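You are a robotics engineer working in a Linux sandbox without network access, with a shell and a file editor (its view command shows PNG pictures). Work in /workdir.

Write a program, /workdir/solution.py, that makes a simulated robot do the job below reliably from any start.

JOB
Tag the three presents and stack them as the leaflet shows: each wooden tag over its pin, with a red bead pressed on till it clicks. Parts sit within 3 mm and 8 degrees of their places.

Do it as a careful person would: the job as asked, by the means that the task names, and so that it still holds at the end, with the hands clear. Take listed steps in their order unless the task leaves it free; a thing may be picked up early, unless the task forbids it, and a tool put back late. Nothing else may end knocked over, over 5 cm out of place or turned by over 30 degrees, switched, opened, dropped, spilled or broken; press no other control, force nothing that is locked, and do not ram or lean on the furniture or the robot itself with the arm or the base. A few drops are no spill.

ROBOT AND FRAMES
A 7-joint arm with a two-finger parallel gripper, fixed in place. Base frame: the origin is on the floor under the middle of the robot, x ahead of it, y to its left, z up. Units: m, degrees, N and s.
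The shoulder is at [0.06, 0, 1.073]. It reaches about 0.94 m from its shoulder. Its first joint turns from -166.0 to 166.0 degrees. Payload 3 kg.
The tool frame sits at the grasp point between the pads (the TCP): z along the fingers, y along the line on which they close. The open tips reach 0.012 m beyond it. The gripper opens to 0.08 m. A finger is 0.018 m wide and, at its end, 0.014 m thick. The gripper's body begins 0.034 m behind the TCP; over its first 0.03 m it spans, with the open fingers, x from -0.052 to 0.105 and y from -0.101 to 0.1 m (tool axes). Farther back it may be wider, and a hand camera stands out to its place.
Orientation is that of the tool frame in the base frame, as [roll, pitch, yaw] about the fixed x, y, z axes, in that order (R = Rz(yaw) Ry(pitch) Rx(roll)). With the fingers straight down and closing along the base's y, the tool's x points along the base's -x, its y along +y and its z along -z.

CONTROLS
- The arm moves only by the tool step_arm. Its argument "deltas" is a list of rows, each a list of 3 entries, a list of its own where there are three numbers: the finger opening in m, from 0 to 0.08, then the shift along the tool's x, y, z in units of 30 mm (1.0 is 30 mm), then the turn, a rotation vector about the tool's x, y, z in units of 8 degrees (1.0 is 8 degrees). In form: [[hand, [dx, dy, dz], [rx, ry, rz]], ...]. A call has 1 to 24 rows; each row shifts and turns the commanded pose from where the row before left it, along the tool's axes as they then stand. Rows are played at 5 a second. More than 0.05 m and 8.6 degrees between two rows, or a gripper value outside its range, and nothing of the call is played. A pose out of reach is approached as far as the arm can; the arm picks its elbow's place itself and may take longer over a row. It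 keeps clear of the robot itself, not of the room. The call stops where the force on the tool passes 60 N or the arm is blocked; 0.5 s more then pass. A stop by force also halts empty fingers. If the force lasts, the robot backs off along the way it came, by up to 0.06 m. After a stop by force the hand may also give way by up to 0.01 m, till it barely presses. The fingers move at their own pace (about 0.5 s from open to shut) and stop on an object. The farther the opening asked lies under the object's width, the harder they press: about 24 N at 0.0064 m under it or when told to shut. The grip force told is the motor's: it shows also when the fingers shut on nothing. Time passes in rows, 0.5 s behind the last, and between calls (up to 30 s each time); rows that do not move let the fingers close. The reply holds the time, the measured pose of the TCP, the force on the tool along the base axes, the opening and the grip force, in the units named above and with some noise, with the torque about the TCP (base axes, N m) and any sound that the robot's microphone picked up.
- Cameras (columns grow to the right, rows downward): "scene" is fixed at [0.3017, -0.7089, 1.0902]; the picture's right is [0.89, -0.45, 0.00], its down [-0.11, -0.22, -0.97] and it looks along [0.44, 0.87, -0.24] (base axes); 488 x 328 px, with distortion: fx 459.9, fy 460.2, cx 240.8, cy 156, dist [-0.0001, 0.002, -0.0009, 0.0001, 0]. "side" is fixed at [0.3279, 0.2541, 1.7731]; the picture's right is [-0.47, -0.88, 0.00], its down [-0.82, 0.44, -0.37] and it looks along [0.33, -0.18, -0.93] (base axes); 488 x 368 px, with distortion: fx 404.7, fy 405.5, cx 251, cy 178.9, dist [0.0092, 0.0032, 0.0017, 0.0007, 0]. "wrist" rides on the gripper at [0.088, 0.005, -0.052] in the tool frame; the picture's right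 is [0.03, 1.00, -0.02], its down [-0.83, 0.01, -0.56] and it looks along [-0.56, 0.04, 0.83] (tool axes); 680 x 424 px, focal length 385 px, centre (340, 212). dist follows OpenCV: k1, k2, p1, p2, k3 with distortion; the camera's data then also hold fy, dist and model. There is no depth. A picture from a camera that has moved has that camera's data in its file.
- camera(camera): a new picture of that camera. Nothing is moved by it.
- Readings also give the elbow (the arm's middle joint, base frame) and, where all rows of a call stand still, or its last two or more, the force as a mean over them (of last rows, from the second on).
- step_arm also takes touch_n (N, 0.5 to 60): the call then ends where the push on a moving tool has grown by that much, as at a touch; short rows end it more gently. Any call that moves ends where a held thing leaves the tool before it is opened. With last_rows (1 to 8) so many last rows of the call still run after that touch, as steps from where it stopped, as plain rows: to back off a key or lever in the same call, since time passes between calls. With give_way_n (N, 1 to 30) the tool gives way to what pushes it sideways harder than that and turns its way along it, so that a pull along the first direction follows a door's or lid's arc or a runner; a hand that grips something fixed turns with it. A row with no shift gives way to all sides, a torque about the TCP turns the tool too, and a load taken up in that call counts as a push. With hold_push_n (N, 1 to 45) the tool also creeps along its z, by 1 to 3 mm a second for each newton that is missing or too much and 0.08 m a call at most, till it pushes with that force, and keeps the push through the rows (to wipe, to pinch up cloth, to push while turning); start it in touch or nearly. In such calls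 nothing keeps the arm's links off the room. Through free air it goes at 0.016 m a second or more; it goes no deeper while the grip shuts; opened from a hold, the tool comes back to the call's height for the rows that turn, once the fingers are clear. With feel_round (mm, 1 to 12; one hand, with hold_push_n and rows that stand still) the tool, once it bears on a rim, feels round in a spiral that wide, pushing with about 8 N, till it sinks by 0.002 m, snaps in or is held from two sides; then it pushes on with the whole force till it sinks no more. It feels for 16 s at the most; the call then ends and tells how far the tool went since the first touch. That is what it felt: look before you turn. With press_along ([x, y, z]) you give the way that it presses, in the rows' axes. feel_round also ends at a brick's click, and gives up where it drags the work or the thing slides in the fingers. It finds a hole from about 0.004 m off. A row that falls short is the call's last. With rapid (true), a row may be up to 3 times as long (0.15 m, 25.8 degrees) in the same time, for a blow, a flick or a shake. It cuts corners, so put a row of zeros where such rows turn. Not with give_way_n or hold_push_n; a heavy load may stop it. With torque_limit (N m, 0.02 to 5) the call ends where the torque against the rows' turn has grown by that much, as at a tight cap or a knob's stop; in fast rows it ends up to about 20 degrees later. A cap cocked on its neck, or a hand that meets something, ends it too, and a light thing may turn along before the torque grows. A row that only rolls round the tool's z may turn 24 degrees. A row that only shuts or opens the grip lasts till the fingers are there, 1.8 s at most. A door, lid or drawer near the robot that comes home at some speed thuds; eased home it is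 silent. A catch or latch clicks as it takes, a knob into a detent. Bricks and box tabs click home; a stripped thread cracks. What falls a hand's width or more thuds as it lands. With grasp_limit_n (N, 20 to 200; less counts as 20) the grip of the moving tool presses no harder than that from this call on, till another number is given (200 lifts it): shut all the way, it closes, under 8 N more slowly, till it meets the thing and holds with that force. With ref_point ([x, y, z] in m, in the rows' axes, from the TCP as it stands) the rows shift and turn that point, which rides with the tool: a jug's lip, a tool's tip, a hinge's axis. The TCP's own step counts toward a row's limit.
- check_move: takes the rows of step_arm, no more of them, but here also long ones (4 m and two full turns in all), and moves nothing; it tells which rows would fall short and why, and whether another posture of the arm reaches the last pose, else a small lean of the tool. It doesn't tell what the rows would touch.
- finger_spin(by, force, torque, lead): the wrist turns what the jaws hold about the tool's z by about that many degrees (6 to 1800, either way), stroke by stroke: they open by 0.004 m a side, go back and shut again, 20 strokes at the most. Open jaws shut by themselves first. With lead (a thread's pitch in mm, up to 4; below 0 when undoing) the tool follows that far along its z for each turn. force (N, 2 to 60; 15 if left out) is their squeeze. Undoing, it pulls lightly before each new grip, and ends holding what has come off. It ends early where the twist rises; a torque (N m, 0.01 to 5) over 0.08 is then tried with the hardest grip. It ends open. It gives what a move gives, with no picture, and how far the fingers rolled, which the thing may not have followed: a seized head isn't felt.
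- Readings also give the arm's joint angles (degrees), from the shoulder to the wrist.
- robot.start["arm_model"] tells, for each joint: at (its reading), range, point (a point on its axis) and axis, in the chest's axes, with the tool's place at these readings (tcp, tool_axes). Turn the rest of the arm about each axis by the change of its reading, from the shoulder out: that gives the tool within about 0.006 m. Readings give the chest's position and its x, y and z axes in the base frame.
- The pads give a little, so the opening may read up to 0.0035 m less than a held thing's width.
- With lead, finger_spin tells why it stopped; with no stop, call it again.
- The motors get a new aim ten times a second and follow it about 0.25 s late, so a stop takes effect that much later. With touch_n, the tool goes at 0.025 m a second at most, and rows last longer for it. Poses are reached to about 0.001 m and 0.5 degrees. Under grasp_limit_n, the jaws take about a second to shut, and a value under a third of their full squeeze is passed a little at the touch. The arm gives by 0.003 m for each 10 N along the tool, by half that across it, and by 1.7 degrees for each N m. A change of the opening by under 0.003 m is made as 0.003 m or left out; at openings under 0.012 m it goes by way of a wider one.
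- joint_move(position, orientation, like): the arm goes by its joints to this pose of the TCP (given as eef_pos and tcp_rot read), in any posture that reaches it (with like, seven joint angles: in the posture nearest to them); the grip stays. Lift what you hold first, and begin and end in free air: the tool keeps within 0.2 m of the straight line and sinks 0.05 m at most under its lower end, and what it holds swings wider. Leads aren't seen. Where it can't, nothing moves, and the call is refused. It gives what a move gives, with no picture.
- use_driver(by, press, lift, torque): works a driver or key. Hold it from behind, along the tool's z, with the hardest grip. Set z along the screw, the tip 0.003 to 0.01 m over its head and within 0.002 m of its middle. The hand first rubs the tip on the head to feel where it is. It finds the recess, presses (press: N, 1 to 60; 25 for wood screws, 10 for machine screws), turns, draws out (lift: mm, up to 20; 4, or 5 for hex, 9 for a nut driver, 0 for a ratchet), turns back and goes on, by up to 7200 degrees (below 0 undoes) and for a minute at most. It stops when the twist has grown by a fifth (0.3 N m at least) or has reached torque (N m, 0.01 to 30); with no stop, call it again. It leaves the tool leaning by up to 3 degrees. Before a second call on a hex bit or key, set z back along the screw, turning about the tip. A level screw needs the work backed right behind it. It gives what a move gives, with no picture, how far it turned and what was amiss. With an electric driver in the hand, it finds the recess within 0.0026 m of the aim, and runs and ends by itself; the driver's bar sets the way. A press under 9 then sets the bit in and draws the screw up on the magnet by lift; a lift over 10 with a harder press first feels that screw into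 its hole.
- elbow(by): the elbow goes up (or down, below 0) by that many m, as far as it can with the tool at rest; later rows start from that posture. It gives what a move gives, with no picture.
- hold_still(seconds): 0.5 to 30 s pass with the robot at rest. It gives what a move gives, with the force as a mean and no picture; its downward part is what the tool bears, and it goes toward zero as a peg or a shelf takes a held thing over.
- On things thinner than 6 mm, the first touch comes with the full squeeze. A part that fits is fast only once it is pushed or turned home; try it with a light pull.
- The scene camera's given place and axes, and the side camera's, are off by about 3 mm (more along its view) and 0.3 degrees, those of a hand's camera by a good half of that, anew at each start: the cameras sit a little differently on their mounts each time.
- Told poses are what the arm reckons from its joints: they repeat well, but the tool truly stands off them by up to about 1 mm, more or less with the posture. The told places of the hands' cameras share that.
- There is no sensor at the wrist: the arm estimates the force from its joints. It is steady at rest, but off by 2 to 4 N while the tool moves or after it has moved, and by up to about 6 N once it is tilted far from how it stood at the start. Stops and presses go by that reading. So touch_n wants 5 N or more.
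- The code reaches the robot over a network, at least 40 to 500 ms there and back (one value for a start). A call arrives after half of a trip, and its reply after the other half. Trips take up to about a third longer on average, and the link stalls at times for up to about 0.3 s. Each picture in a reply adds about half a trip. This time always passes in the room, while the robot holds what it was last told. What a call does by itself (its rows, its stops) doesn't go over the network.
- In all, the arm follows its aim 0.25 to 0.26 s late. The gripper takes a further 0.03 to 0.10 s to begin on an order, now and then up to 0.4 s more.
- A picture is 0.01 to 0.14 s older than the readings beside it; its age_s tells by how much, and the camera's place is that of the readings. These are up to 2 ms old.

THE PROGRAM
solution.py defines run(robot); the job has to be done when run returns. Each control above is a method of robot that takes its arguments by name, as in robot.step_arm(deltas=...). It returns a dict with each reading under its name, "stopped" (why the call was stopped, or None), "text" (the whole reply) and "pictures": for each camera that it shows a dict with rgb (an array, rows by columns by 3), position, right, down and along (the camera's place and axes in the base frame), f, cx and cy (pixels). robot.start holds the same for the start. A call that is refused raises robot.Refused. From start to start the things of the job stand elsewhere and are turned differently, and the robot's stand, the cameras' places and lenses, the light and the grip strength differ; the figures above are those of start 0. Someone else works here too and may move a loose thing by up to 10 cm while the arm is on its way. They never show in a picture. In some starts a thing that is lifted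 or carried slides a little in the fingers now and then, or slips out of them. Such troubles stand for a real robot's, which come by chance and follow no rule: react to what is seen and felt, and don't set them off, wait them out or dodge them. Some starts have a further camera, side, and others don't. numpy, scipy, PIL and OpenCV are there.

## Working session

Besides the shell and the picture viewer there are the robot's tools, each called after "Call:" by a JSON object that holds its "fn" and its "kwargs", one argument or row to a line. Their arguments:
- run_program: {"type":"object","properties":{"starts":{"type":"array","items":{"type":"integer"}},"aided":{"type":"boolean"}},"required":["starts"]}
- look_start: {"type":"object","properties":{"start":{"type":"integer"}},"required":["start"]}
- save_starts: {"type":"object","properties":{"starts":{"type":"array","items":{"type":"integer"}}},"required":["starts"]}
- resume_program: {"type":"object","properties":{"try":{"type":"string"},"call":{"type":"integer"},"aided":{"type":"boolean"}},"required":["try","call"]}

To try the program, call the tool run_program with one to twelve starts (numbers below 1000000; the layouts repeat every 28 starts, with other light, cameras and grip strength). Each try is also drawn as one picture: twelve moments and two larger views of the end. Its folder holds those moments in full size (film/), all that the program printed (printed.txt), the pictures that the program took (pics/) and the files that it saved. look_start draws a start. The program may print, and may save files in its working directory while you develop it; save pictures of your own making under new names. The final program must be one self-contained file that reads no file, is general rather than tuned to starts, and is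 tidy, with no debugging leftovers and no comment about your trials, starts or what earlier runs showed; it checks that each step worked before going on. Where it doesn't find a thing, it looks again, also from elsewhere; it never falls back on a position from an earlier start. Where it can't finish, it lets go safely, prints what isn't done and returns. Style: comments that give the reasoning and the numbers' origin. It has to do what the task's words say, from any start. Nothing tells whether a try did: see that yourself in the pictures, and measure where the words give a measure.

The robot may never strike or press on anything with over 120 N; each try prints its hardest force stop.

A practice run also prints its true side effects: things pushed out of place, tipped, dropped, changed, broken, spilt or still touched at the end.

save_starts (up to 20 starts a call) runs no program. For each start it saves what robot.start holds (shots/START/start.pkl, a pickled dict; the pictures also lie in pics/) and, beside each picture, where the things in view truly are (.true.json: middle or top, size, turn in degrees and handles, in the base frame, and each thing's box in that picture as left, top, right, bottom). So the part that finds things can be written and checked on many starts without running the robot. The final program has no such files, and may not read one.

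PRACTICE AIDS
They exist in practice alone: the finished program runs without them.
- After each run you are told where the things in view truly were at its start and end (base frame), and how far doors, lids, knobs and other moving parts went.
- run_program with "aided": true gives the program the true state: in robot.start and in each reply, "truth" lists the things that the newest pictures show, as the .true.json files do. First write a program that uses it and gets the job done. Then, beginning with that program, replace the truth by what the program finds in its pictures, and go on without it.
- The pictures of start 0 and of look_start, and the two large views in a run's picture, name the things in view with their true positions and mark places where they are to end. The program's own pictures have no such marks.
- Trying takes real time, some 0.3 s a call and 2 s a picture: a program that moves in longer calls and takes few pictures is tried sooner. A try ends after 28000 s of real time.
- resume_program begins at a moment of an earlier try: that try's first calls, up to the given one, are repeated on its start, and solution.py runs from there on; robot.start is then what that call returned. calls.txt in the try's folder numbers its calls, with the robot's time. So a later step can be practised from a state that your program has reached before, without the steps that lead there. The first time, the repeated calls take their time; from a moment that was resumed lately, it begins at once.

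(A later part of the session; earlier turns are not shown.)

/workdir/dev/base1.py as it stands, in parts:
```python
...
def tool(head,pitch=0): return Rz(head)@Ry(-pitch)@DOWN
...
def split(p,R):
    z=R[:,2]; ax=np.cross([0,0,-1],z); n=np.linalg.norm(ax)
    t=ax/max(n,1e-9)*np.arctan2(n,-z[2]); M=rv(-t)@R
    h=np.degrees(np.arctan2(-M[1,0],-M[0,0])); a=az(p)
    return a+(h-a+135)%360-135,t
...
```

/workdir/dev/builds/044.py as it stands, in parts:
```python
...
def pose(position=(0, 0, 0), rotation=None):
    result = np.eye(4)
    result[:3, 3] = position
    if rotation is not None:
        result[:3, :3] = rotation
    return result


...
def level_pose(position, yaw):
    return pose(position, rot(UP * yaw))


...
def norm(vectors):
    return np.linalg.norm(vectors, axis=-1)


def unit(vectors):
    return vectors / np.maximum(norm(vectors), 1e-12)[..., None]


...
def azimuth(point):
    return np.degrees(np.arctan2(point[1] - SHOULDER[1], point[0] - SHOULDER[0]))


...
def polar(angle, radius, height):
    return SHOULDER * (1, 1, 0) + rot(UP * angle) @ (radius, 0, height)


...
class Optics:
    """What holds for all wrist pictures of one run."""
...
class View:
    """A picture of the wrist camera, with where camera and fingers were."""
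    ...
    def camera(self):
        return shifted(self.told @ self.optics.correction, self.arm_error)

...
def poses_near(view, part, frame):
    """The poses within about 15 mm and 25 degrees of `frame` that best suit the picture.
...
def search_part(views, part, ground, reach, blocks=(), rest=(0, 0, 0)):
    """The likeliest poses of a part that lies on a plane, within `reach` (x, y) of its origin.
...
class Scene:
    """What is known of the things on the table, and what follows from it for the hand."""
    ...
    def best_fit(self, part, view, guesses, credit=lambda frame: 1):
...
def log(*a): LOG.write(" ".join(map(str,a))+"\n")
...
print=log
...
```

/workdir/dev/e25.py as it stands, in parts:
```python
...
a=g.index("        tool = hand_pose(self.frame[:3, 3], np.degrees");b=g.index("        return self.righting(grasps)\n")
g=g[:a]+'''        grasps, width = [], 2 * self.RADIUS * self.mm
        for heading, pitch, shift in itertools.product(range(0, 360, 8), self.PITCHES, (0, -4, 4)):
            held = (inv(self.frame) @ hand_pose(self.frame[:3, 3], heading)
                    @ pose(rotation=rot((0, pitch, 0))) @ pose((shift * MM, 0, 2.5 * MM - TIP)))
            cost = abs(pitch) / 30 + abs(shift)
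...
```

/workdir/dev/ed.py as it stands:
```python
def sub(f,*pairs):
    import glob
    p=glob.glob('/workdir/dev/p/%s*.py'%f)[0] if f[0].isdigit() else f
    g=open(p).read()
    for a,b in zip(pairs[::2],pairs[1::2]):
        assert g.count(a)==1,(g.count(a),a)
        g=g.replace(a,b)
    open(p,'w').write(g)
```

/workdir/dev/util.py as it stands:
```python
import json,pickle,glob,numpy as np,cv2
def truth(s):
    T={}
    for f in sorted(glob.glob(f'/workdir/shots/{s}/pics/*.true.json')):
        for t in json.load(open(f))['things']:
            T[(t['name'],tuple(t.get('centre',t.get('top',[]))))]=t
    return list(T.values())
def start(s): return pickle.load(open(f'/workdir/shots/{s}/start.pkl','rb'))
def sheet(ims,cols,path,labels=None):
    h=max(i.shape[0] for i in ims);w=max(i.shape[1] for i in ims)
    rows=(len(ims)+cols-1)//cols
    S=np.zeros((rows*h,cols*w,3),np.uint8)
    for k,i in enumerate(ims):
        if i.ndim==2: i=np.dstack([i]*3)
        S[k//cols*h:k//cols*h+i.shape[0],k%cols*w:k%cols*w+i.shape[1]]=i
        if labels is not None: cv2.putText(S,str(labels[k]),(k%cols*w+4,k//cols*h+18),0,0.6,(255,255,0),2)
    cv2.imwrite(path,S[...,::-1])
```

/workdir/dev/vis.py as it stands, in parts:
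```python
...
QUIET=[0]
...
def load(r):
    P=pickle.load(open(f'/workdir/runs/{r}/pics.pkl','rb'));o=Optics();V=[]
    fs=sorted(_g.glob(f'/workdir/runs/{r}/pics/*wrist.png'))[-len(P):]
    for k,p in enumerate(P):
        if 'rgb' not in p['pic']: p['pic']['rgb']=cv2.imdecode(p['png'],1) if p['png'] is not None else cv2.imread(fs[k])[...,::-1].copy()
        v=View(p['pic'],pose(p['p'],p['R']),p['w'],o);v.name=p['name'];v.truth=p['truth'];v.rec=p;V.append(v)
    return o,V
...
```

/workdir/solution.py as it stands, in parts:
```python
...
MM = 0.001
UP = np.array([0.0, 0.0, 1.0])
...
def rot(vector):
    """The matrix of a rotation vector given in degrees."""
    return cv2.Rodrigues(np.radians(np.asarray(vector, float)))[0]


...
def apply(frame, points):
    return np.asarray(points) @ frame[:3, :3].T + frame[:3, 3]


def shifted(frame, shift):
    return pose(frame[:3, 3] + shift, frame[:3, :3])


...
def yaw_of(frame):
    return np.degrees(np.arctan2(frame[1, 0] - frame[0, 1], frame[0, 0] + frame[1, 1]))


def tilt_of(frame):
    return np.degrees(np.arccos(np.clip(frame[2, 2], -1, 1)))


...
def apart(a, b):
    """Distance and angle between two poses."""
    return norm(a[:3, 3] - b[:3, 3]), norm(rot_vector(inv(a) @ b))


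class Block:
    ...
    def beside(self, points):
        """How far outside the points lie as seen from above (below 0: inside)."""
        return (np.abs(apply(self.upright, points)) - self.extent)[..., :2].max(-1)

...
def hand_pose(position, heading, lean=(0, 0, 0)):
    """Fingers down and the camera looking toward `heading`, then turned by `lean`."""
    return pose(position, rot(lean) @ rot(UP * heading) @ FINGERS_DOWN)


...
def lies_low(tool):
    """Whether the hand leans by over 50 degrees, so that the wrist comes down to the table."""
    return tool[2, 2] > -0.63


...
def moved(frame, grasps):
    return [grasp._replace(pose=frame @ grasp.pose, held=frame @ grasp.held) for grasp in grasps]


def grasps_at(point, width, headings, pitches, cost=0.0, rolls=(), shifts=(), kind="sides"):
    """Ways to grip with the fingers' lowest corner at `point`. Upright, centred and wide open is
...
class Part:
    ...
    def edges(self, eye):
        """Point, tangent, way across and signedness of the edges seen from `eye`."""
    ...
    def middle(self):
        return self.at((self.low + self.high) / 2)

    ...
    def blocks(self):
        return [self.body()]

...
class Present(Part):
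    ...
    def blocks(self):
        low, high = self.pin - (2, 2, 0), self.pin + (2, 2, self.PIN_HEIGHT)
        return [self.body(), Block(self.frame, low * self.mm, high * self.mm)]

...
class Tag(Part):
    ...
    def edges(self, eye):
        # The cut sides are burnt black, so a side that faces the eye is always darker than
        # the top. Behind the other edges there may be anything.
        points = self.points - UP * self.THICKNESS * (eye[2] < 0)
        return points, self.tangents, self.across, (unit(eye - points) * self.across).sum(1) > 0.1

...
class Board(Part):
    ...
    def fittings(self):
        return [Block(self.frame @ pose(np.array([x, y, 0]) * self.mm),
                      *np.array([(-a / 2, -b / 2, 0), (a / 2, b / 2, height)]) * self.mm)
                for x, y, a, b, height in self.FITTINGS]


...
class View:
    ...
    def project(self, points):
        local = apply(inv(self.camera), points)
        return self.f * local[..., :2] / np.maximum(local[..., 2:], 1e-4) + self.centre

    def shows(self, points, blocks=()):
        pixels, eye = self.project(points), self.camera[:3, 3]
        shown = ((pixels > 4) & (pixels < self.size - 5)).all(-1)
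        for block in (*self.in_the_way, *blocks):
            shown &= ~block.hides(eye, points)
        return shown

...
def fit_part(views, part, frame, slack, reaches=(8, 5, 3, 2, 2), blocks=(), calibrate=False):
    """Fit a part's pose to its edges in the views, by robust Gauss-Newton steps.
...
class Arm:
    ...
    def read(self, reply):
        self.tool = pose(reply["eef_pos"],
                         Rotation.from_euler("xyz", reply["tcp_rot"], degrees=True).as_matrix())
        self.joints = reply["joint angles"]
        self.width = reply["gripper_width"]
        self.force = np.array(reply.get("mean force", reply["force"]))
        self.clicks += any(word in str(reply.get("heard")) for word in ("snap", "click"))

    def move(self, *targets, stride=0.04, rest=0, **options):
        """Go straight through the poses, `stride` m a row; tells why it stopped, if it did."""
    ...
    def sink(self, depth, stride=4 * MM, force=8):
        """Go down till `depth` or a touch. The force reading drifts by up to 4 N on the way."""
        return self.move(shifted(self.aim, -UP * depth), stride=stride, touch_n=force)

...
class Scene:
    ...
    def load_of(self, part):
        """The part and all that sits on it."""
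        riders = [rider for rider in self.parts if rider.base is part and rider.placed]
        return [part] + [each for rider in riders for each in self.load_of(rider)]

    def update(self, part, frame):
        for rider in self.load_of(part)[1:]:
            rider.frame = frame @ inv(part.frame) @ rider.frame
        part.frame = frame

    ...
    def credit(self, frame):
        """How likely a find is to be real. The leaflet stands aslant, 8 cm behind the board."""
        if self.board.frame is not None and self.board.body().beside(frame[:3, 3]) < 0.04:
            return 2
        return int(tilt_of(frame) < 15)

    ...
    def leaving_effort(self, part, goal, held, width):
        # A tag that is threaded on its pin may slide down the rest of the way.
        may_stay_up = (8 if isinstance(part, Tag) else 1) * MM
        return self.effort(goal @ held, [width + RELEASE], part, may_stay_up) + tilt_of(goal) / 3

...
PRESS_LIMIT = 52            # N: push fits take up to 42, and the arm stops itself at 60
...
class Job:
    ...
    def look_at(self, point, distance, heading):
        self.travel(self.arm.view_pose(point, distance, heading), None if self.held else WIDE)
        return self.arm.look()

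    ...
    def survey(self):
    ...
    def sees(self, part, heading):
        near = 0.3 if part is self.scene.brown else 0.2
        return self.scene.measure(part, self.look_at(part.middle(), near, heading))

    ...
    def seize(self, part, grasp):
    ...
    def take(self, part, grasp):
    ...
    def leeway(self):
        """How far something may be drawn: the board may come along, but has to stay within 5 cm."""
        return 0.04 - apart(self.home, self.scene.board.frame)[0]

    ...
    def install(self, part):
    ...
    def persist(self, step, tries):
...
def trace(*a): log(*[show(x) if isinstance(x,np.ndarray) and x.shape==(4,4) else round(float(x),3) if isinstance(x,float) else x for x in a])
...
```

View /workdir/v/a.png

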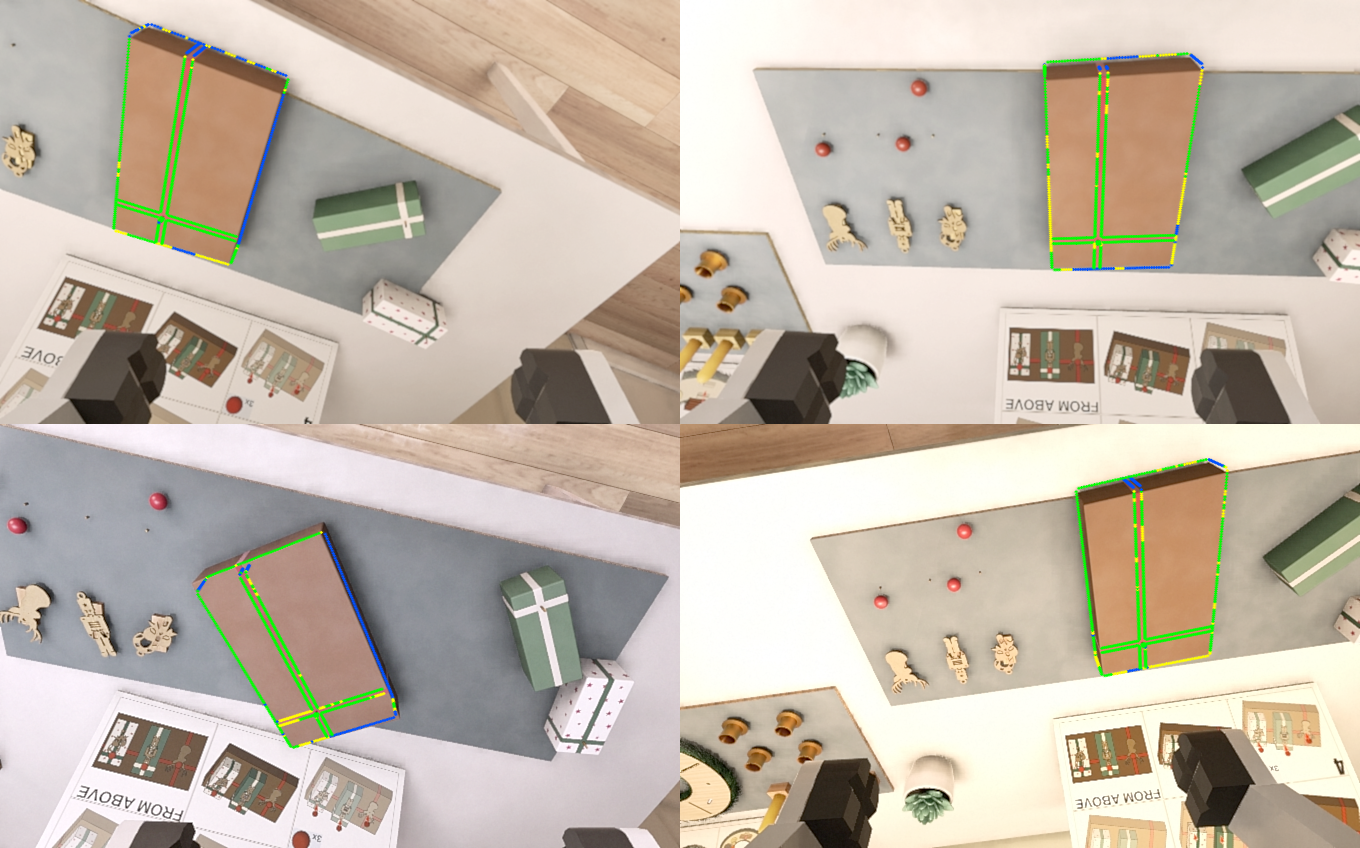

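```bash
cd /workdir/dev; cat > /tmp/e.py <<'EOF'
import sys; sys.path.insert(0,'/workdir/dev')
from ed import sub
sub('70','''                fit = self.scene.best_fit(brown, view, search_part([view], brown, table, (0.3, 0.35)))
''','''                guesses = search_part([view], brown, table, (0.3, 0.35))
                # With its size and the table's height unknown, it may seem 2 cm nearer or farther.
                guesses += [near for each in guesses[:2] for near in poses_near(view, brown, each)]
                fit = self.scene.best_fit(brown, view, guesses)
''')
EOF
python3 /tmp/e.py; cat > fs3.py <<'EOF'
from vis import *
import sys
QUIET[0]=1;seen=set();out=[]
for d in sorted(glob.glob('/workdir/runs/0[1-4]*_*'),reverse=True):
    run=d.split('/')[-1];s=int(run.split('start')[1])
    if s in seen or s%2!=int(sys.argv[1]) or int(run[:3])<17: continue
    try:
        if 'calibrated' not in ''.join(open(d+'/log.txt').readlines()[:80]): continue
        P=pickle.load(open(d+'/pics.pkl','rb'));fs=sorted(glob.glob(d+'/pics/*wrist.png'))[1:]
    except Exception as e: continue
    if len(P)<12: continue
    seen.add(s);r=[]
    for k in range(3):
        p=P[k];p['pic']['rgb']=cv2.imread(fs[k])[...,::-1].copy();v=View(p['pic'],pose(p['p'],p['R']),p['w'],Optics())
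        S=Scene();a=azimuth(v.tool[:3,3])
        G=search_part([v],S.brown,level_pose(polar(a,.66,.75),a),(.3,.35))
        f0=S.best_fit(S.brown,v,G)
        G+=[n for e in G[:2] for n in poses_near(v,S.brown,e)]
        f=S.best_fit(S.brown,v,G);r.append('%d/%d'%(f0.score*100 if f0 else 0,f.score*100 if f else 0))
    out.append(f"{s}:{' '.join(r)}")
print(' | '.join(out))
EOF
(timeout 550 python3 fs3.py 0 > /tmp/a0 & timeout 550 python3 fs3.py 1 > /tmp/a1; wait); cat /tmp/a0 /tmp/a1
```

```text
224:0/83 0/0 88/88 | 210:97/97 98/98 96/96 | 228:98/98 98/98 90/90 | 216:90/90 97/97 85/85 | 222:97/97 97/97 0/83 | 208:97/97 94/94 97/97 | 230:90/90 87/87 93/93 | 226:0/0 0/0 0/0 | 232:98/98 96/96 89/89 | 220:85/85 88/88 98/98 | 218:96/96 98/98 97/97 | 214:98/98 99/99 95/95 | 212:98/98 98/98 92/92 | 206:0/98 0/0 0/90 | 204:0/0 0/0 98/98 | 202:94/94 95/95 88/88 | 200:86/86 76/76 97/97 | 54:99/99 98/98 67/94 | 52:92/92 84/97 85/85 | 42:98/98 96/96 0/98 | 40:100/100 97/97 98/98 | 38:0/96 99/99 91/91 | 28:88/89 68/86 0/92 | 26:0/99 86/86 99/99 | 24:82/91 97/97 90/90 | 22:98/98 97/97 96/96 | 18:97/97 99/99 97/97 | 14:95/95 94/95 90/90 | 12:99/99 98/98 97/97 | 20:93/93 97/97 93/93 | 16:98/98 99/99 97/97 | 10:0/99 88/88 97/97 | 8:98/98 82/82 93/93 | 6:94/94 94/94 91/91 | 4:92/92 74/74 97/97 | 2:0/0 0/0 0/0
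223:100/100 100/100 96/96 | 231:85/85 88/88 98/98 | 227:0/0 100/100 98/98 | 225:90/90 94/94 98/98 | 233:81/81 94/94 96/96 | 229:96/96 98/98 98/98 | 221:93/93 85/85 94/94 | 219:82/82 88/88 97/97 | 217:96/96 92/92 98/98 | 215:98/98 97/97 97/97 | 213:97/97 96/96 94/94 | 211:85/85 92/92 97/97 | 209:86/86 97/97 81/81 | 207:100/100 100/100 89/89 | 205:90/90 90/90 98/98 | 203:97/97 98/98 85/85 | 201:94/94 98/98 98/98 | 51:88/88 85/85 98/98 | 35:97/97 96/96 98/98 | 33:93/93 94/94 96/96 | 29:85/85 88/88 82/82 | 27:97/97 98/98 88/88 | 25:98/98 96/96 100/100 | 23:81/81 88/88 97/97 | 19:100/100 98/98 96/96 | 13:88/88 97/97 77/77 | 11:94/94 94/94 84/84 | 9:97/97 92/92 85/85 | 5:97/97 95/95 98/98 | 3:99/99 100/100 90/90 | 17:100/100 99/99 100/100 | 15:98/98 89/89 97/97
```

```bash
cd /workdir/dev; d=$(ls -d ../runs/*_start2 | tail -1); echo $d; grep -m8 -E " pic |calibrated" $d/log.txt | cut -c1-150; head -9 $d/log.txt | cut -c1-80; for r in $d ../runs/038_start226 ../runs/021_start204; do python3 -c "
import json,sys;j=json.load(open('$r/pics/000_scene.json'));print(j['position'],j['along'])"; done
```

```text
../runs/017_start2
   #3 pic 0
   #6 pic 1
   #9 pic 2
   #12 pic 3
   #15 pic 4
   #18 pic 5
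   #20 pic 6
   #23 pic 7
   #1 5.1 step_ n=22  [ -73.2  460.9 1144.7] F [-0.33, -1.03, -0.46] w 80.0 q [6
   #2 6.1 elbow n=0 {'by': 0.2} [ -73.1  460.9 1144.7] F [0.2, -1.0, -0.5] w 80.
   #3 pic 0
      TRUTH big brown present (0.31, 0.388, 0.784) -174.0 0
      TRUTH slim green present (0.135, 0.502, 0.784) 170.0 0
      TRUTH starry present (0.007, 0.635, 0.784) 8.0 0
      TRUTH reindeer tag (0.639, 0.439, 0.766) -28.0 0
      TRUTH nutcracker tag (0.555, 0.45, 0.766) -174.0 0
      TRUTH candy cane tag (0.485, 0.47, 0.766) 179.0 0
[1.0376, -0.0186, 1.1924] [-0.8004, 0.4587, -0.3858]
[1.1048, 0.1147, 1.1657] [-0.884, 0.2938, -0.3637]
[1.0937, -0.1424, 1.0814] [-0.795, 0.5604, -0.2323]
```

```bash
cd /workdir/dev; cat > /tmp/q.py <<'EOF'
import sys; sys.path.insert(0,'/workdir/dev')
from vis import *
o=[]
for s in range(28):
    try: st=start(s)
    except Exception: continue
    b=[t for t in truth(s) if 'brown' in t['name']][0]['centre'];c=st['pictures']['scene']
    aim=max(range(-150,151,5),key=lambda a: unit(polar(a,.7,.75)-c['position'])@c['along'])
    aim2=min(range(-150,151,5),key=lambda a: norm(np.cross(polar(a,.65,.85)-c['position'],c['along'])))
    o.append(f"{s}: b{azimuth(np.array(b)):.0f} hand{azimuth(np.array(st['eef_pos'])):.0f} aim{aim} {aim2}")
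print(' | '.join(o))
EOF
python3 /tmp/q.py
```

```text
0: b10 hand46 aim15 10 | 1: b55 hand9 aim70 60 | 2: b57 hand27 aim105 25 | 3: b34 hand52 aim45 35 | 4: b56 hand25 aim60 50 | 5: b53 hand15 aim45 50 | 6: b48 hand60 aim55 45 | 7: b48 hand39 aim55 55 | 8: b52 hand92 aim65 55 | 9: b-23 hand-68 aim-10 -15 | 10: b51 hand90 aim60 55 | 11: b59 hand42 aim65 55 | 12: b46 hand27 aim30 40 | 13: b54 hand-1 aim65 55 | 14: b68 hand15 aim75 70 | 15: b47 hand77 aim50 45 | 16: b44 hand59 aim55 50 | 17: b44 hand14 aim60 45 | 18: b49 hand88 aim60 55 | 19: b44 hand72 aim50 45 | 20: b41 hand32 aim50 35 | 21: b55 hand7 aim70 60 | 22: b44 hand16 aim55 45 | 23: b42 hand4 aim50 40 | 24: b44 hand26 aim30 35 | 25: b10 hand-24 aim10 0 | 26: b39 hand75 aim45 40 | 27: b52 hand1 aim60 55
```

```bash
cd /workdir/dev; cat > /tmp/e.py <<'EOF'
import sys; sys.path.insert(0,'/workdir/dev')
from ed import sub
sub('70','''        aim = max(range(-150, 151, 5), key=lambda angle:
                  unit(polar(angle, 0.7, 0.75) - camera["position"]) @ camera["along"])
''','''        aim = min(range(-150, 151, 5), key=lambda angle:
                  norm(np.cross(polar(angle, 0.65, 0.83) - camera["position"], camera["along"])))
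''')
EOF
python3 /tmp/e.py; sed -i 's/polar(a,.65,.85)/polar(a,.65,.83)/' /tmp/q.py; python3 /tmp/q.py | sed -e 's/ hand[-0-9]* aim[-0-9]*//g'; grep -n "trace(" p/*.py | cut -c1-110; awk 'length>100{print FILENAME":"FNR":"length}' p/*.py | tr '\n' ' '
```

```text
0: b10 10 | 1: b55 60 | 2: b57 90 | 3: b34 35 | 4: b56 50 | 5: b53 50 | 6: b48 45 | 7: b48 55 | 8: b52 55 | 9: b-23 -15 | 10: b51 55 | 11: b59 60 | 12: b46 35 | 13: b54 60 | 14: b68 70 | 15: b47 45 | 16: b44 50 | 17: b44 45 | 18: b49 55 | 19: b44 45 | 20: b41 40 | 21: b55 60 | 22: b44 45 | 23: b42 40 | 24: b44 35 | 25: b10 0 | 26: b39 40 | 27: b52 55
p/40_view.py:174:    trace("bore", share.min(), norm(tips[share.argmin()]))
p/50_arm.py:61:            trace("settle", step, error * 1e3)
p/60_scene.py:60:            trace(part.name, "fit", fit.score, fit.count, fit.frame, own, colours and np.int3
p/60_scene.py:89:            trace(part.name, "is", fit.score, fit.count, part.frame)
p/70_job.py:113:        trace("calibrated", brown.mm * 1e3, self.arm.optics.correction[:3, 3] * 1e3, fit.frame
p/70_job.py:129:        trace("touch", error * 1e3)
p/70_job.py:167:        trace("board", [(round(f.score, 2), f.count) for f in fits], fit.frame)
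p/70_job.py:275:        trace("hold change", self.hold @ inv(self.arm.tool) @ self.held.frame)
p/70_job.py:306:        trace("note aside", part.name, tilt_of(part.set_down(self.hold)), lean_of(target), twi
p/70_job.py:360:            trace("threaded", stopped, np.array(tag.error()) * (1e3, 1e3, 1))
p/70_job.py:399:            trace("bead down", radius, angle, (arm.tool - spot)[:3, 3] * 1e3)
p/70_job.py:452:            trace("pull", pull * 1e3, scene.awkwardness(brown.frame, wanted), len(wanted))
p/70_job.py:472:        trace("relay", part.name, desc(part, grasp), "tilt", tilt_of(part.frame))
p/70_job.py:488:        trace("note slide", way * 1e3, lean_of(touch))
p/70_job.py:533:                trace("note swivel", part.name, desc(part, straddle))
p/70_job.py:539:            trace("grasp", part.name, desc(part, grasp))
p/70_job.py:555:        trace("VERIFY", part.name, part.placed, np.array(part.error()) * (1e3, 1e3, 1))
p/70_job.py:592:        [trace("INSPECT", part.name, part in unseen, np.array(part.error()) * (1e3, 1e3, 1)) f
p/70_job.py:623:                trace("SETBACK", setback)
p/30_vision.py:84:102 p/30_vision.py:96:104 p/30_vision.py:176:105 p/40_view.py:199:101 p/40_view.py:206:101 p/40_view.py:209:102 p/40_view.py:215:102 p/50_arm.py:96:101 p/60_scene.py:52:103 p/60_scene.py:60:208 p/60_scene.py:120:103 p/60_scene.py:184:102 p/60_scene.py:195:103 p/60_scene.py:250:104 p/60_scene.py:255:102 p/60_scene.py:259:101 p/60_scene.py:262:105 p/70_job.py:113:113 p/70_job.py:153:101 p/70_job.py:186:102 p/70_job.py:204:101 p/70_job.py:306:108 p/70_job.py:421:102 p/70_job.py:492:103 p/70_job.py:592:179 p/70_job.py:634:101 
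```

```bash
cd /workdir/dev; awk 'length>100 && !/trace\(/{print FILENAME":"FNR": "$0}' p/*.py | sed 's|^p/||'; grep -n -B1 -A1 "stopped = arm.sink" p/70_job.py; tail -5 p/20_outlines.py | cut -c1-100
```

```text
30_vision.py:84:         """The least tilt, over an edge of its foot, at which a hand that has it clears the ground."""
30_vision.py:96:             if (drop <= self.DROP and lean >= 25 and tool[2, 2] < 0.05) if lies_low(tool) else not drop:
30_vision.py:176:                                 grasps_at(-UP * 15 * MM, self.HEIGHT * self.mm, (-90, 90), (20, 40), 20))
40_view.py:199:     marks = apply(frame, np.array([points, points + tangents, points + across])[:, chosen] * part.mm)
40_view.py:206:         spread = np.minimum(part.SLACK, np.repeat((7, 12), 3)) * np.repeat((MM, 1), 3) * 0.6 ** stage
40_view.py:209:         here, ahead = view.project((marks[:2, None] - centre) @ turns + centre + changes[:, None, :3])
40_view.py:215:     return [pose(centre + change[:3], rot(change[3:])) @ pose(-centre) @ frame for change in best[:3]]
50_arm.py:96:         return [hand_pose(polar(*k[:3]), k[0] + k[3], k[4:]) for k in np.linspace(start, end, count)]
60_scene.py:52:             untilted = fit_part([view], part, guess, np.multiply(part.SLACK, (1, 1, 1, 1e-3, 1e-3, 1)),
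60_scene.py:120:         elif apart(frame, fit.frame)[1] > 2.5 and level.evidence < fit.evidence - 6 - 0.05 * fit.count:
60_scene.py:184:                for each in self.load_of(part) for block in each.blocks() if isinstance(part, Present)]
60_scene.py:195:                 cost += min(self.leaving_effort(part, goal, grasp.held, grasp.width) for goal in goals)
60_scene.py:250:             return all((wall.beside(outline + way) > np.minimum(wall.beside(outline), 0) - 2 * MM).all()
60_scene.py:255:             if not max(middle[2] - 0.03, self.board.frame[2, 3] - MM) < levels.min() < middle[2] + MM:
60_scene.py:259:                 tag.frame[2, 3] += levels[levels < middle[2] + MM].max() + 1.5 * MM - tag.middle()[2]
60_scene.py:262:         for distance, direction in itertools.product((0.025, 0.04, 0.06, 0.09, 0.12), range(0, 360, 15)):
70_job.py:153:         # The board's outline doesn't tell its ends apart; the tags are at the end with the fittings.
70_job.py:186:                                        key=lambda fit: (scene.credit(fit.frame), fit.evidence)).frame)
70_job.py:204:                 if self.sees(part, azimuth(spot) + turn + 35):      # a wrong pose fits one side only
70_job.py:421:             if arm.clicks > clicks or push[2] > PRESS_LIMIT or arm.tool[2, 3] < target[2, 3] - 7 * MM:
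70_job.py:492:         arm.move(shifted(start, way * min(1, self.leeway() / norm(way))), stride=4 * MM, hold_push_n=5)
70_job.py:634:         """Take the leaflet's steps in turn, with a look at the whole stack before and after each."""
355-            room = self.scene.room_under(arm.tool, [arm.width + RELEASE], tag)
356:            stopped = arm.sink(min(room, arm.tool[2, 3] - target[2, 3]) - 0.7 * MM, 1.5 * MM, 6)
357-            # A tag that has met the pin's tip swings up in the fingers with hardly any force.
    -435 65 -436 48 -430 28 -412 19 -392 20 -387 26 -382 39 -404 56 -416 63 -418 86 -417 91 -422
    90 -430; -122 -466 -119 -461 -116 -458 -100 -456 -84 -442 -80 -433 -75 -411 -73 -409 -67
    -409 -64 -413 -65 -430 -76 -454 -88 -466 -106 -475 -117 -474"""
```

View /workdir/start0/pics/000_side.png

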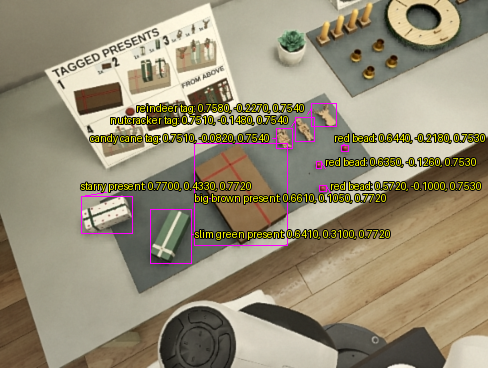

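```bash
cd /workdir/dev; cat leaf2.py | head -40; ls -la ../v | grep -i leaf
```

```text
from vis import *
from scipy.optimize import least_squares
im=cv2.imread('../runs/004_start0/pics/012_wrist.png')[::-1,::-1,::-1].copy()
K=4;W,H=270*K,170*K
tp=lambda p:(np.array(p,float)*(1,-1)+(135,85))*K
dst=np.float32(tp([(-125,75),(125,75),(125,-75),(-125,-75)]))
q=np.float32([(212,172),(388,174),(390,282),(210,280)])
def edge(g,c,r):   # subpixel edge in 1-D profile near c
    d=np.abs(np.gradient(g))[int(c-r):int(c+r)+1];d=np.maximum(d-.3*d.max(),0);return int(c-r)+(d*np.arange(len(d))).sum()/d.sum()
for it in range(5):
    M=cv2.getPerspectiveTransform(q,dst);R=cv2.warpPerspective(im,M,(W,H),flags=cv2.INTER_CUBIC);g=((R/255.)**2.2).mean(2)
    L=[]
    for x in (10*K,260*K): ys=np.arange(20*K,150*K,20);L.append(np.polyfit(ys,[edge(g[y-8:y+8].mean(0),x,22) for y in ys],1))
    for y in (10*K,160*K): xs=np.arange(20*K,250*K,20);L.append(np.polyfit(xs,[edge(g[:,x-8:x+8].mean(1),y,22) for x in xs],1))
    c=np.float32([(np.polyval(L[a],y),np.polyval(L[b],x)) for (x,y),(a,b) in zip(dst,((0,2),(1,2),(1,3),(0,3)))])
    q=cv2.perspectiveTransform(c[None],np.linalg.inv(M))[0]
S=Scene();S.brown.frame=np.eye(4)
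for p in S.parts: p.mm=1
O=np.uint8(255*(R/255)**.7)
for p in S.parts[1:]:
    p.frame=p.goal()
    pts=p.at(p.points[::1 if isinstance(p,Present) else 3])
    for u in tp(pts[:,:2]): cv2.circle(O,tuple(np.int32(u*16)),12,(0,255,255),-1,cv2.LINE_AA,4)
for n,cx,hy in (('green',3,65),('starry',90,57.5)):
    prof=g[int(tp((0,-10))[1]):int(tp((0,-50))[1])].mean(0);e=[edge(prof,tp((cx+s*27,0))[0],16)/K-135 for s in (-1,1)]
    prof=g[:,int(tp((cx+10,0))[0]):int(tp((cx+22,0))[0])].mean(1);f=[85-edge(prof,tp((0,s*hy))[1],16)/K for s in (-1,1)]
    print(n,np.round(e,2),np.mean(e).round(2),np.round(f,2),np.mean(f).round(2))
cv2.imwrite('../v/a.png',O[...,::-1])
```

```bash
cd /workdir/dev; cat > lf.py <<'EOF'
import cv2,glob,numpy as np,sys
from util import sheet
ref=cv2.imread('../runs/004_start0/pics/012_wrist.png')[::-1,::-1].copy()
sift=cv2.SIFT_create(contrastThreshold=.01);k0,d0=sift.detectAndCompute(cv2.cvtColor(ref,6),None);ims=[];lab=[]
for d in sorted(sum((glob.glob(f'../runs/{b}_*') for b in sys.argv[1:]),[])):
    best=(0,None)
    for f in sorted(glob.glob(d+'/pics/*wrist.png'))[:10]:
        im=cv2.resize(cv2.imread(f),None,fx=1.5,fy=1.5,interpolation=cv2.INTER_CUBIC);k,de=sift.detectAndCompute(cv2.cvtColor(im,6),None)
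        m=[a for a,b in cv2.BFMatcher().knnMatch(d0,de,k=2) if a.distance<.8*b.distance]
        if len(m)<12: continue
        H,i=cv2.findHomography(np.float32([k[a.trainIdx].pt for a in m]),np.float32([k0[a.queryIdx].pt for a in m]),cv2.RANSAC,3)
        if H is None: continue
        w=cv2.warpPerspective(im,H,(680,424),flags=cv2.INTER_CUBIC)[165:290,200:400]
        c=np.corrcoef(w.ravel(),ref[165:290,200:400].ravel())[0,1]
        if c>best[0]: best=(c,w)
    if best[1] is not None: ims.append(best[1][...,::-1]);lab.append(d.split('start')[1])
    print(d.split('start')[1],round(best[0],2),end=' | ')
sheet(ims,6,'../v/a.png',lab)
EOF
python3 lf.py 021 035 2>/dev/null
```

```text
200 0.95 | 201 0.95 | 202 0.84 | 203 0.97 | 204 0.96 | 205 0.97 | 206 0.97 | 207 0.97 | 208 0.96 | 209 0.94 | 210 0.96 | 211 0.83 | 222 0.96 | 223 0.96 | 224 0.95 | 225 0.96 | 226 0.96 | 227 0.97 | 228 0.95 | 229 0.96 | 230 0.93 | 231 0.98 | 232 0.85 | 233 0.97 | 
```

View /workdir/v/a.png

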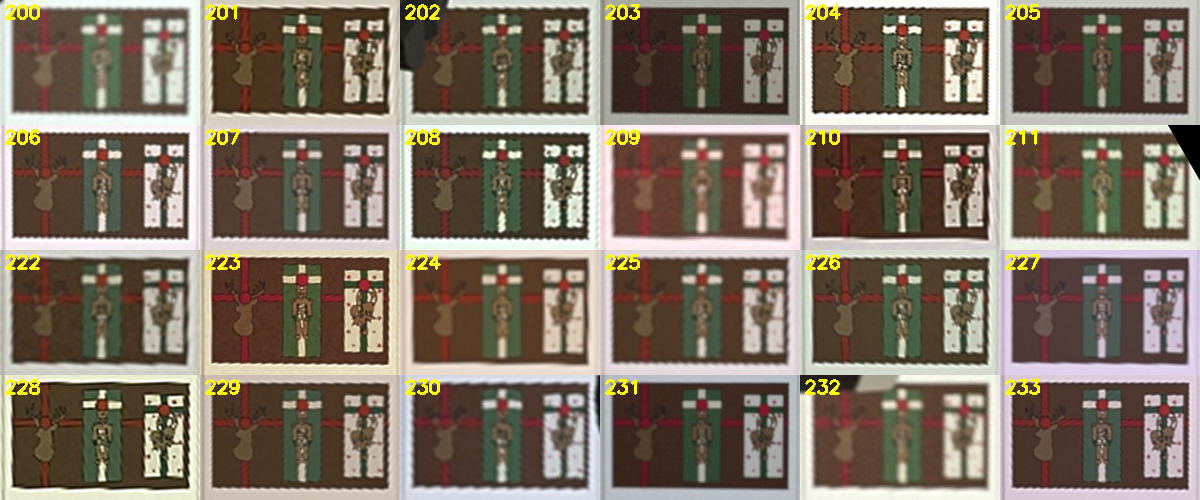

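```bash
cd /workdir/dev; cat > /tmp/e.py <<'EOF'
import sys; sys.path.insert(0,'/workdir/dev')
from ed import sub
sub('30','"""The least tilt, over an edge of its foot, at which a hand that has it clears the ground."""',
'"""Its least tilt, over an edge of its foot, at which the hand clears the ground."""',
'''            if (drop <= self.DROP and lean >= 25 and tool[2, 2] < 0.05) if lies_low(tool) else not drop:
''','''            eased = drop <= self.DROP and lean >= 25 and tool[2, 2] < 0.05
            if eased if lies_low(tool) else not drop:
''','''                grasps += moved(pose(middle, rot((0, side * 90, 0))),
                                grasps_at(-UP * 15 * MM, self.HEIGHT * self.mm, (-90, 90), (20, 40), 20))
''','''                across = grasps_at(-UP * 15 * MM, self.HEIGHT * self.mm, (-90, 90), (20, 40), 20)
                grasps += moved(pose(middle, rot((0, side * 90, 0))), across)
''')
sub('40','''    marks = apply(frame, np.array([points, points + tangents, points + across])[:, chosen] * part.mm)
''','''    marks = np.array([points, points + tangents, points + across])
    marks = apply(frame, marks[:, chosen] * part.mm)
''','''    for stage, blur in enumerate(np.array([3, 2, 1.5, 1.2, 1, 0.7, 0.5]) * MM):
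        spread = np.minimum(part.SLACK, np.repeat((7, 12), 3)) * np.repeat((MM, 1), 3) * 0.6 ** stage
''','''    widest = np.minimum(part.SLACK, np.repeat((7, 12), 3)) * np.repeat((MM, 1), 3)
    for stage, blur in enumerate(np.array([3, 2, 1.5, 1.2, 1, 0.7, 0.5]) * MM):
        spread = widest * 0.6 ** stage
''','''        here, ahead = view.project((marks[:2, None] - centre) @ turns + centre + changes[:, None, :3])
''','''        turned = (marks[:2, None] - centre) @ turns + centre
        here, ahead = view.project(turned + changes[:, None, :3])
''','''    return [pose(centre + change[:3], rot(change[3:])) @ pose(-centre) @ frame for change in best[:3]]
''','''    return [pose(centre + change[:3], rot(change[3:])) @ pose(-centre) @ frame
            for change in best[:3]]
''')
sub('50','''        return [hand_pose(polar(*k[:3]), k[0] + k[3], k[4:]) for k in np.linspace(start, end, count)]
''','''        return [hand_pose(polar(angle, radius, height), angle + twist, lean)
                for angle, radius, height, twist, *lean in np.linspace(start, end, count)]
''')
sub('60','''            untilted = fit_part([view], part, guess, np.multiply(part.SLACK, (1, 1, 1, 1e-3, 1e-3, 1)),
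                                (8, 6, 4, 3), blocks).frame
''','''            stiff = np.multiply(part.SLACK, (1, 1, 1, 0.001, 0.001, 1))
            untilted = fit_part([view], part, guess, stiff, (8, 6, 4, 3), blocks).frame
''','''        elif apart(frame, fit.frame)[1] > 2.5 and level.evidence < fit.evidence - 6 - 0.05 * fit.count:
''','''        elif (apart(frame, fit.frame)[1] > 2.5
              and level.evidence < fit.evidence - 6 - 0.05 * fit.count):
''','''               for each in self.load_of(part) for block in each.blocks() if isinstance(part, Present)]
''','''               for each in self.load_of(part) for block in each.blocks()
               if isinstance(part, Present)]
''','''                cost += min(self.leaving_effort(part, goal, grasp.held, grasp.width) for goal in goals)
''','''                cost += min(self.leaving_effort(part, goal, grasp.held, grasp.width)
                            for goal in goals)
''','''            return all((wall.beside(outline + way) > np.minimum(wall.beside(outline), 0) - 2 * MM).all()
                       for wall in walls)
''','''            return all((wall.beside(outline + way) + 2 * MM
                        > np.minimum(wall.beside(outline), 0)).all() for wall in walls)
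''','''            if not max(middle[2] - 0.03, self.board.frame[2, 3] - MM) < levels.min() < middle[2] + MM:
                return False
''','''            levels = levels[levels < middle[2] + MM]
            if not len(levels) or levels.min() < max(middle[2] - 0.03, self.board.frame[2, 3] - MM):
                return False
''','''levels[levels < middle[2] + MM].max() + 1.5''','''levels.max() + 1.5''',
'''        for distance, direction in itertools.product((0.025, 0.04, 0.06, 0.09, 0.12), range(0, 360, 15)):
            way = rot(UP * direction) @ (distance, 0, 0)
''','''        for distance, direction in itertools.product((25, 40, 60, 90, 120), range(0, 360, 15)):
            way = rot(UP * direction) @ (distance * MM, 0, 0)
''')
sub('70',"# The board's outline doesn't tell its ends apart; the tags are at the end with the fittings.",
"# The board's outline doesn't tell its ends apart; the tags lie at that with the fittings.",
'''                scene.update(part, max(filter(None, fits),
                                       key=lambda fit: (scene.credit(fit.frame), fit.evidence)).frame)
''','''                best = max(filter(None, fits),
                           key=lambda fit: (scene.credit(fit.frame), fit.evidence))
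                scene.update(part, best.frame)
''','''                if self.sees(part, azimuth(spot) + turn + 35):      # a wrong pose fits one side only
''','''                if self.sees(part, azimuth(spot) + turn + 35):  # a wrong pose fits one side only
''','''            if arm.clicks > clicks or push[2] > PRESS_LIMIT or arm.tool[2, 3] < target[2, 3] - 7 * MM:
''','''            too_deep = arm.tool[2, 3] < target[2, 3] - 7 * MM
            if arm.clicks > clicks or push[2] > PRESS_LIMIT or too_deep:
''','''        arm.move(shifted(start, way * min(1, self.leeway() / norm(way))), stride=4 * MM, hold_push_n=5)
''','''        arm.move(shifted(start, way * min(1, self.leeway() / norm(way))), stride=4 * MM,
                 hold_push_n=5)
''','''"""Take the leaflet's steps in turn, with a look at the whole stack before and after each."""''',
'''"""Take the leaflet's steps in turn, with a look at the stack before and after each."""''',
'            stopped = arm.sink(min(room','            arm.sink(min(room','trace("threaded", stopped, ','trace("threaded", ')
EOF
python3 /tmp/e.py
cat > p/00_doc.py <<'EOF'
"""Stack and tag three presents as the leaflet shows.

The leaflet's steps are taken in their order:
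  1. The brown present is the base; every other place is reckoned from it.
  2. The green and the starry present go on top of it.
  3. A wooden tag goes over the pin of each present.
  4. A red bead goes on each pin and is pressed till its click is heard.

Things are found with the wrist camera, by fitting models of their edges to its pictures. The
kit's size, the table's height and the camera's mounting are measured anew in each run. A part
is measured again just before it is gripped, in the fingers, over its place and after it has been
let go. If that or the fingers' opening shows that it has been moved or has slipped, it is looked
for and its step is begun again.
"""

EOF
cat > fin.sh <<'EOF'
#!/bin/sh
cd /workdir/dev; cat p/*.py | grep -v -E '^\s*\[?trace\(' > ../solution.py; python3 -m py_compile ../solution.py
grep -n -E "trace|desc\(|log\(\"|open\(" ../solution.py; awk 'length>100{print FNR": too long"}' ../solution.py; wc -l ../solution.py
EOF
chmod +x fin.sh; ./fin.sh
cat > lint.py <<'EOF'
import ast,builtins,symtable,re,collections
src=open('/workdir/solution.py').read();T=ast.parse(src);top=symtable.symtable(src,'s','exec')
G={s.get_name() for s in top.get_symbols() if s.is_assigned() or s.is_imported() or s.is_namespace()}
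def walk(t):
    for s in t.get_symbols():
        if s.is_global() and s.is_referenced() and s.get_name() not in G and not hasattr(builtins,s.get_name()): print('undefined',t.get_name(),s.get_name())
    for c in t.get_children(): walk(c)
walk(top)
for f in ast.walk(T):
    if isinstance(f,ast.FunctionDef):
        st={n.id for n in ast.walk(f) if isinstance(n,ast.Name) and isinstance(n.ctx,ast.Store)}|{a.arg for a in f.args.args}
        ld={n.id for n in ast.walk(f) if isinstance(n,ast.Name) and isinstance(n.ctx,ast.Load)}
        if st-ld-{'_','self'}: print('unused local',f.name,st-ld-{'_','self'})
names=collections.Counter([n.id for n in ast.walk(T) if isinstance(n,ast.Name) and isinstance(n.ctx,ast.Load)]+[n.attr for n in ast.walk(T) if isinstance(n,ast.Attribute) and isinstance(n.ctx,ast.Load)])
defs={f.name for f in ast.walk(T) if isinstance(f,(ast.FunctionDef,ast.ClassDef))}|G|{n.attr for n in ast.walk(T) if isinstance(n,ast.Attribute) and isinstance(n.ctx,ast.Store)}
for c in T.body:
    if isinstance(c,ast.ClassDef): defs|={n.id for s in c.body if isinstance(s,ast.Assign) for t in s.targets for n in ast.walk(t) if isinstance(n,ast.Name)}
print('never read',[d for d in defs if not names[d]])
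EOF
python3 lint.py; grep -n -i -E "start [0-9]|trial|earlier run|practice|debug|TODO" ../solution.py
```

```text
2055 ../solution.py
unused local likeness {'profile'}
never read []
1511:        eye, first, trials = views[0].camera[:3, 3], brown.mm, []
1515:            trials.append((fit_part(views, brown, guess, (5, 5, 5, 1, 1, 2), (12, 8, 5)), brown.mm))
1516:        fit, brown.mm = max(trials, key=lambda trial: trial[0].score)
```

```bash
cd /workdir/dev; cat > /tmp/e.py <<'EOF'
import sys; sys.path.insert(0,'/workdir/dev')
from ed import sub
sub('30','''    contrast will do. `faces` are the two normals that decide whether it shows.
    """
''','''    contrast will do. `faces` are the two normals that decide whether it shows.

    Each KIND has its STEP and YAWS, the grid of a search, fine enough for its marks; its
    MIN_SCORE, the share of edges that have to match; and its TOLERANCE (sideways, in height,
    in angle), which leaves room for the error of measuring within the job's 3 mm and 8 degrees.
    """
''','''    HEIGHT, ROUNDING, PIN_HEIGHT, RIBBON = 45.0, 2.2, 12.6, 7.6
''','''    HEIGHT, ROUNDING, PIN_HEIGHT, RIBBON = 45.0, 2.2, 12.6, 7.6     # from pictures of the kit
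''','''    THICKNESS = 3.1
''','''    THICKNESS = 3.1             # from pictures of the kit
''','''    RADIUS, FOOT = 9.0, 7.2
''','''    RADIUS, FOOT = 9.0, 7.2     # from pictures of the kit; the foot's depth under the centre
''','''    OTHER_RESTS, DROP = [(0, 180, 0)], 35 * MM
''','''    OTHER_RESTS = [(0, 180, 0)]
    DROP = 35 * MM              # a hand that lies level can't bring it lower
''','''    """The parts, with their sizes and places as the leaflet's view from above shows them."""
''','''    """The parts, with their sizes and places as the leaflet's view from above shows them.

    Colours are only compared with each other, so that the light and its cast don't count.
    """
''')
sub('40','''GAMMA = 2.2
''','''GAMMA = 2.2                 # that of ordinary 8-bit pictures
''')
sub('15','''WIDE = 0.08
''','''WIDE = 0.08                 # the gripper's full opening
''','''# under its edges.
''','''# under its edges. `cost` only ranks choices; one unit is a lean of 12 degrees.
''')
sub('50','''        """Go straight through the poses, `stride` m a row; tells why it stopped, if it did."""
''','''        """Go straight through the poses, `stride` m a row; tells why it stopped, if it did.

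        The robot takes 24 rows a call, in units of 30 mm and 8 degrees.
        """
''')
sub('70','''PRESS_LIMIT = 52 ''','''TABLE = 0.75                # a table's usual height; it only aims the first pictures
PRESS_LIMIT = 52 ''','''        """A picture of a table of usual height, over the whole depth of the arm's reach."""
        return self.look_at(polar(angle, 0.62, 0.75), 0.5, angle)''','''        """A picture of the table, over the whole depth of the arm's reach."""
        return self.look_at(polar(angle, 0.62, TABLE), 0.5, angle)''',
'''        aim = min(range(-150, 151, 5), key=lambda angle:
                  norm(np.cross(polar(angle, 0.65, 0.83) - camera["position"], camera["along"])))
''','''        aim = min(range(-150, 151, 5), key=lambda angle: norm(
            np.cross(polar(angle, 0.65, TABLE + 0.1) - camera["position"], camera["along"])))
''','polar(angle, 0.66, 0.75)','polar(angle, 0.66, TABLE)',
'''                if fit and fit.count > 250 and tilt_of(fit.frame) < 10:
''','''                # A third of its 700 edge samples must show; the leaflet's drawings stand aslant.
                if fit and fit.count > 250 and tilt_of(fit.frame) < 10:
''','''        eye, first, trials = views[0].camera[:3, 3], brown.mm, []
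        for brown.mm in first * np.arange(0.92, 1.13, 0.02):
            guess = level_pose(eye + (brown.frame[:3, 3] - eye) * brown.mm / first,
                               yaw_of(brown.frame))
            trials.append((fit_part(views, brown, guess, (5, 5, 5, 1, 1, 2), (12, 8, 5)), brown.mm))
        fit, brown.mm = max(trials, key=lambda trial: trial[0].score)
''','''        eye, first, sizes = views[0].camera[:3, 3], brown.mm, []
        for scale in np.arange(0.92, 1.13, 0.02):
            brown.mm = first * scale
            guess = level_pose(eye + (brown.frame[:3, 3] - eye) * scale, yaw_of(brown.frame))
            sizes.append((fit_part(views, brown, guess, (5, 5, 5, 1, 1, 2), (12, 8, 5)), brown.mm))
        fit, brown.mm = max(sizes, key=lambda size: size[0].score)
''','''    def survey(self):
''','''    def survey(self):
        """Find the brown present, gauge camera and kit by it, and then find all the rest."""
''','''    def seize(self, part, grasp):
''','''    def seize(self, part, grasp):
        """Shut the fingers on a part; their opening has to agree with its width."""
''','''    def take(self, part, grasp):
''','''    def take(self, part, grasp):
        """Grip a part, lift it clear and see that it has come along."""
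''','''    def install(self, part):
''','''    def install(self, part):
        """Put a part in its place, see that it is there, and press it home if it is a bead."""
''','''    def persist(self, step, tries):
''','''    def persist(self, step, tries):
        """Begin a step again after each setback, up to `tries` times in all."""
''','''        self.persist(self.assemble, tries=14)
''','''        self.persist(self.assemble, tries=14)       # each of the eight parts may slip or be moved
''')
EOF
python3 /tmp/e.py; ./fin.sh; python3 lint.py; cp ../solution.py builds/046.py; sed -n 1,30p ../solution.py
```

```text
2073 ../solution.py
unused local likeness {'profile'}
never read []
"""Stack and tag three presents as the leaflet shows.

The leaflet's steps are taken in their order:
  1. The brown present is the base; every other place is reckoned from it.
  2. The green and the starry present go on top of it.
  3. A wooden tag goes over the pin of each present.
  4. A red bead goes on each pin and is pressed till its click is heard.

Things are found with the wrist camera, by fitting models of their edges to its pictures. The
kit's size, the table's height and the camera's mounting are measured anew in each run. A part
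is measured again just before it is gripped, in the fingers, over its place and after it has been
let go. If that or the fingers' opening shows that it has been moved or has slipped, it is looked
for and its step is begun again.
"""

import collections
import contextlib
import itertools

import cv2
import numpy as np
from scipy import fft, ndimage
from scipy.spatial.transform import Rotation

MM = 0.001
UP = np.array([0.0, 0.0, 1.0])


# ---------------------------------------------------------------- geometry
# Poses are 4 x 4 matrices; lengths are in m and angles in degrees.
```

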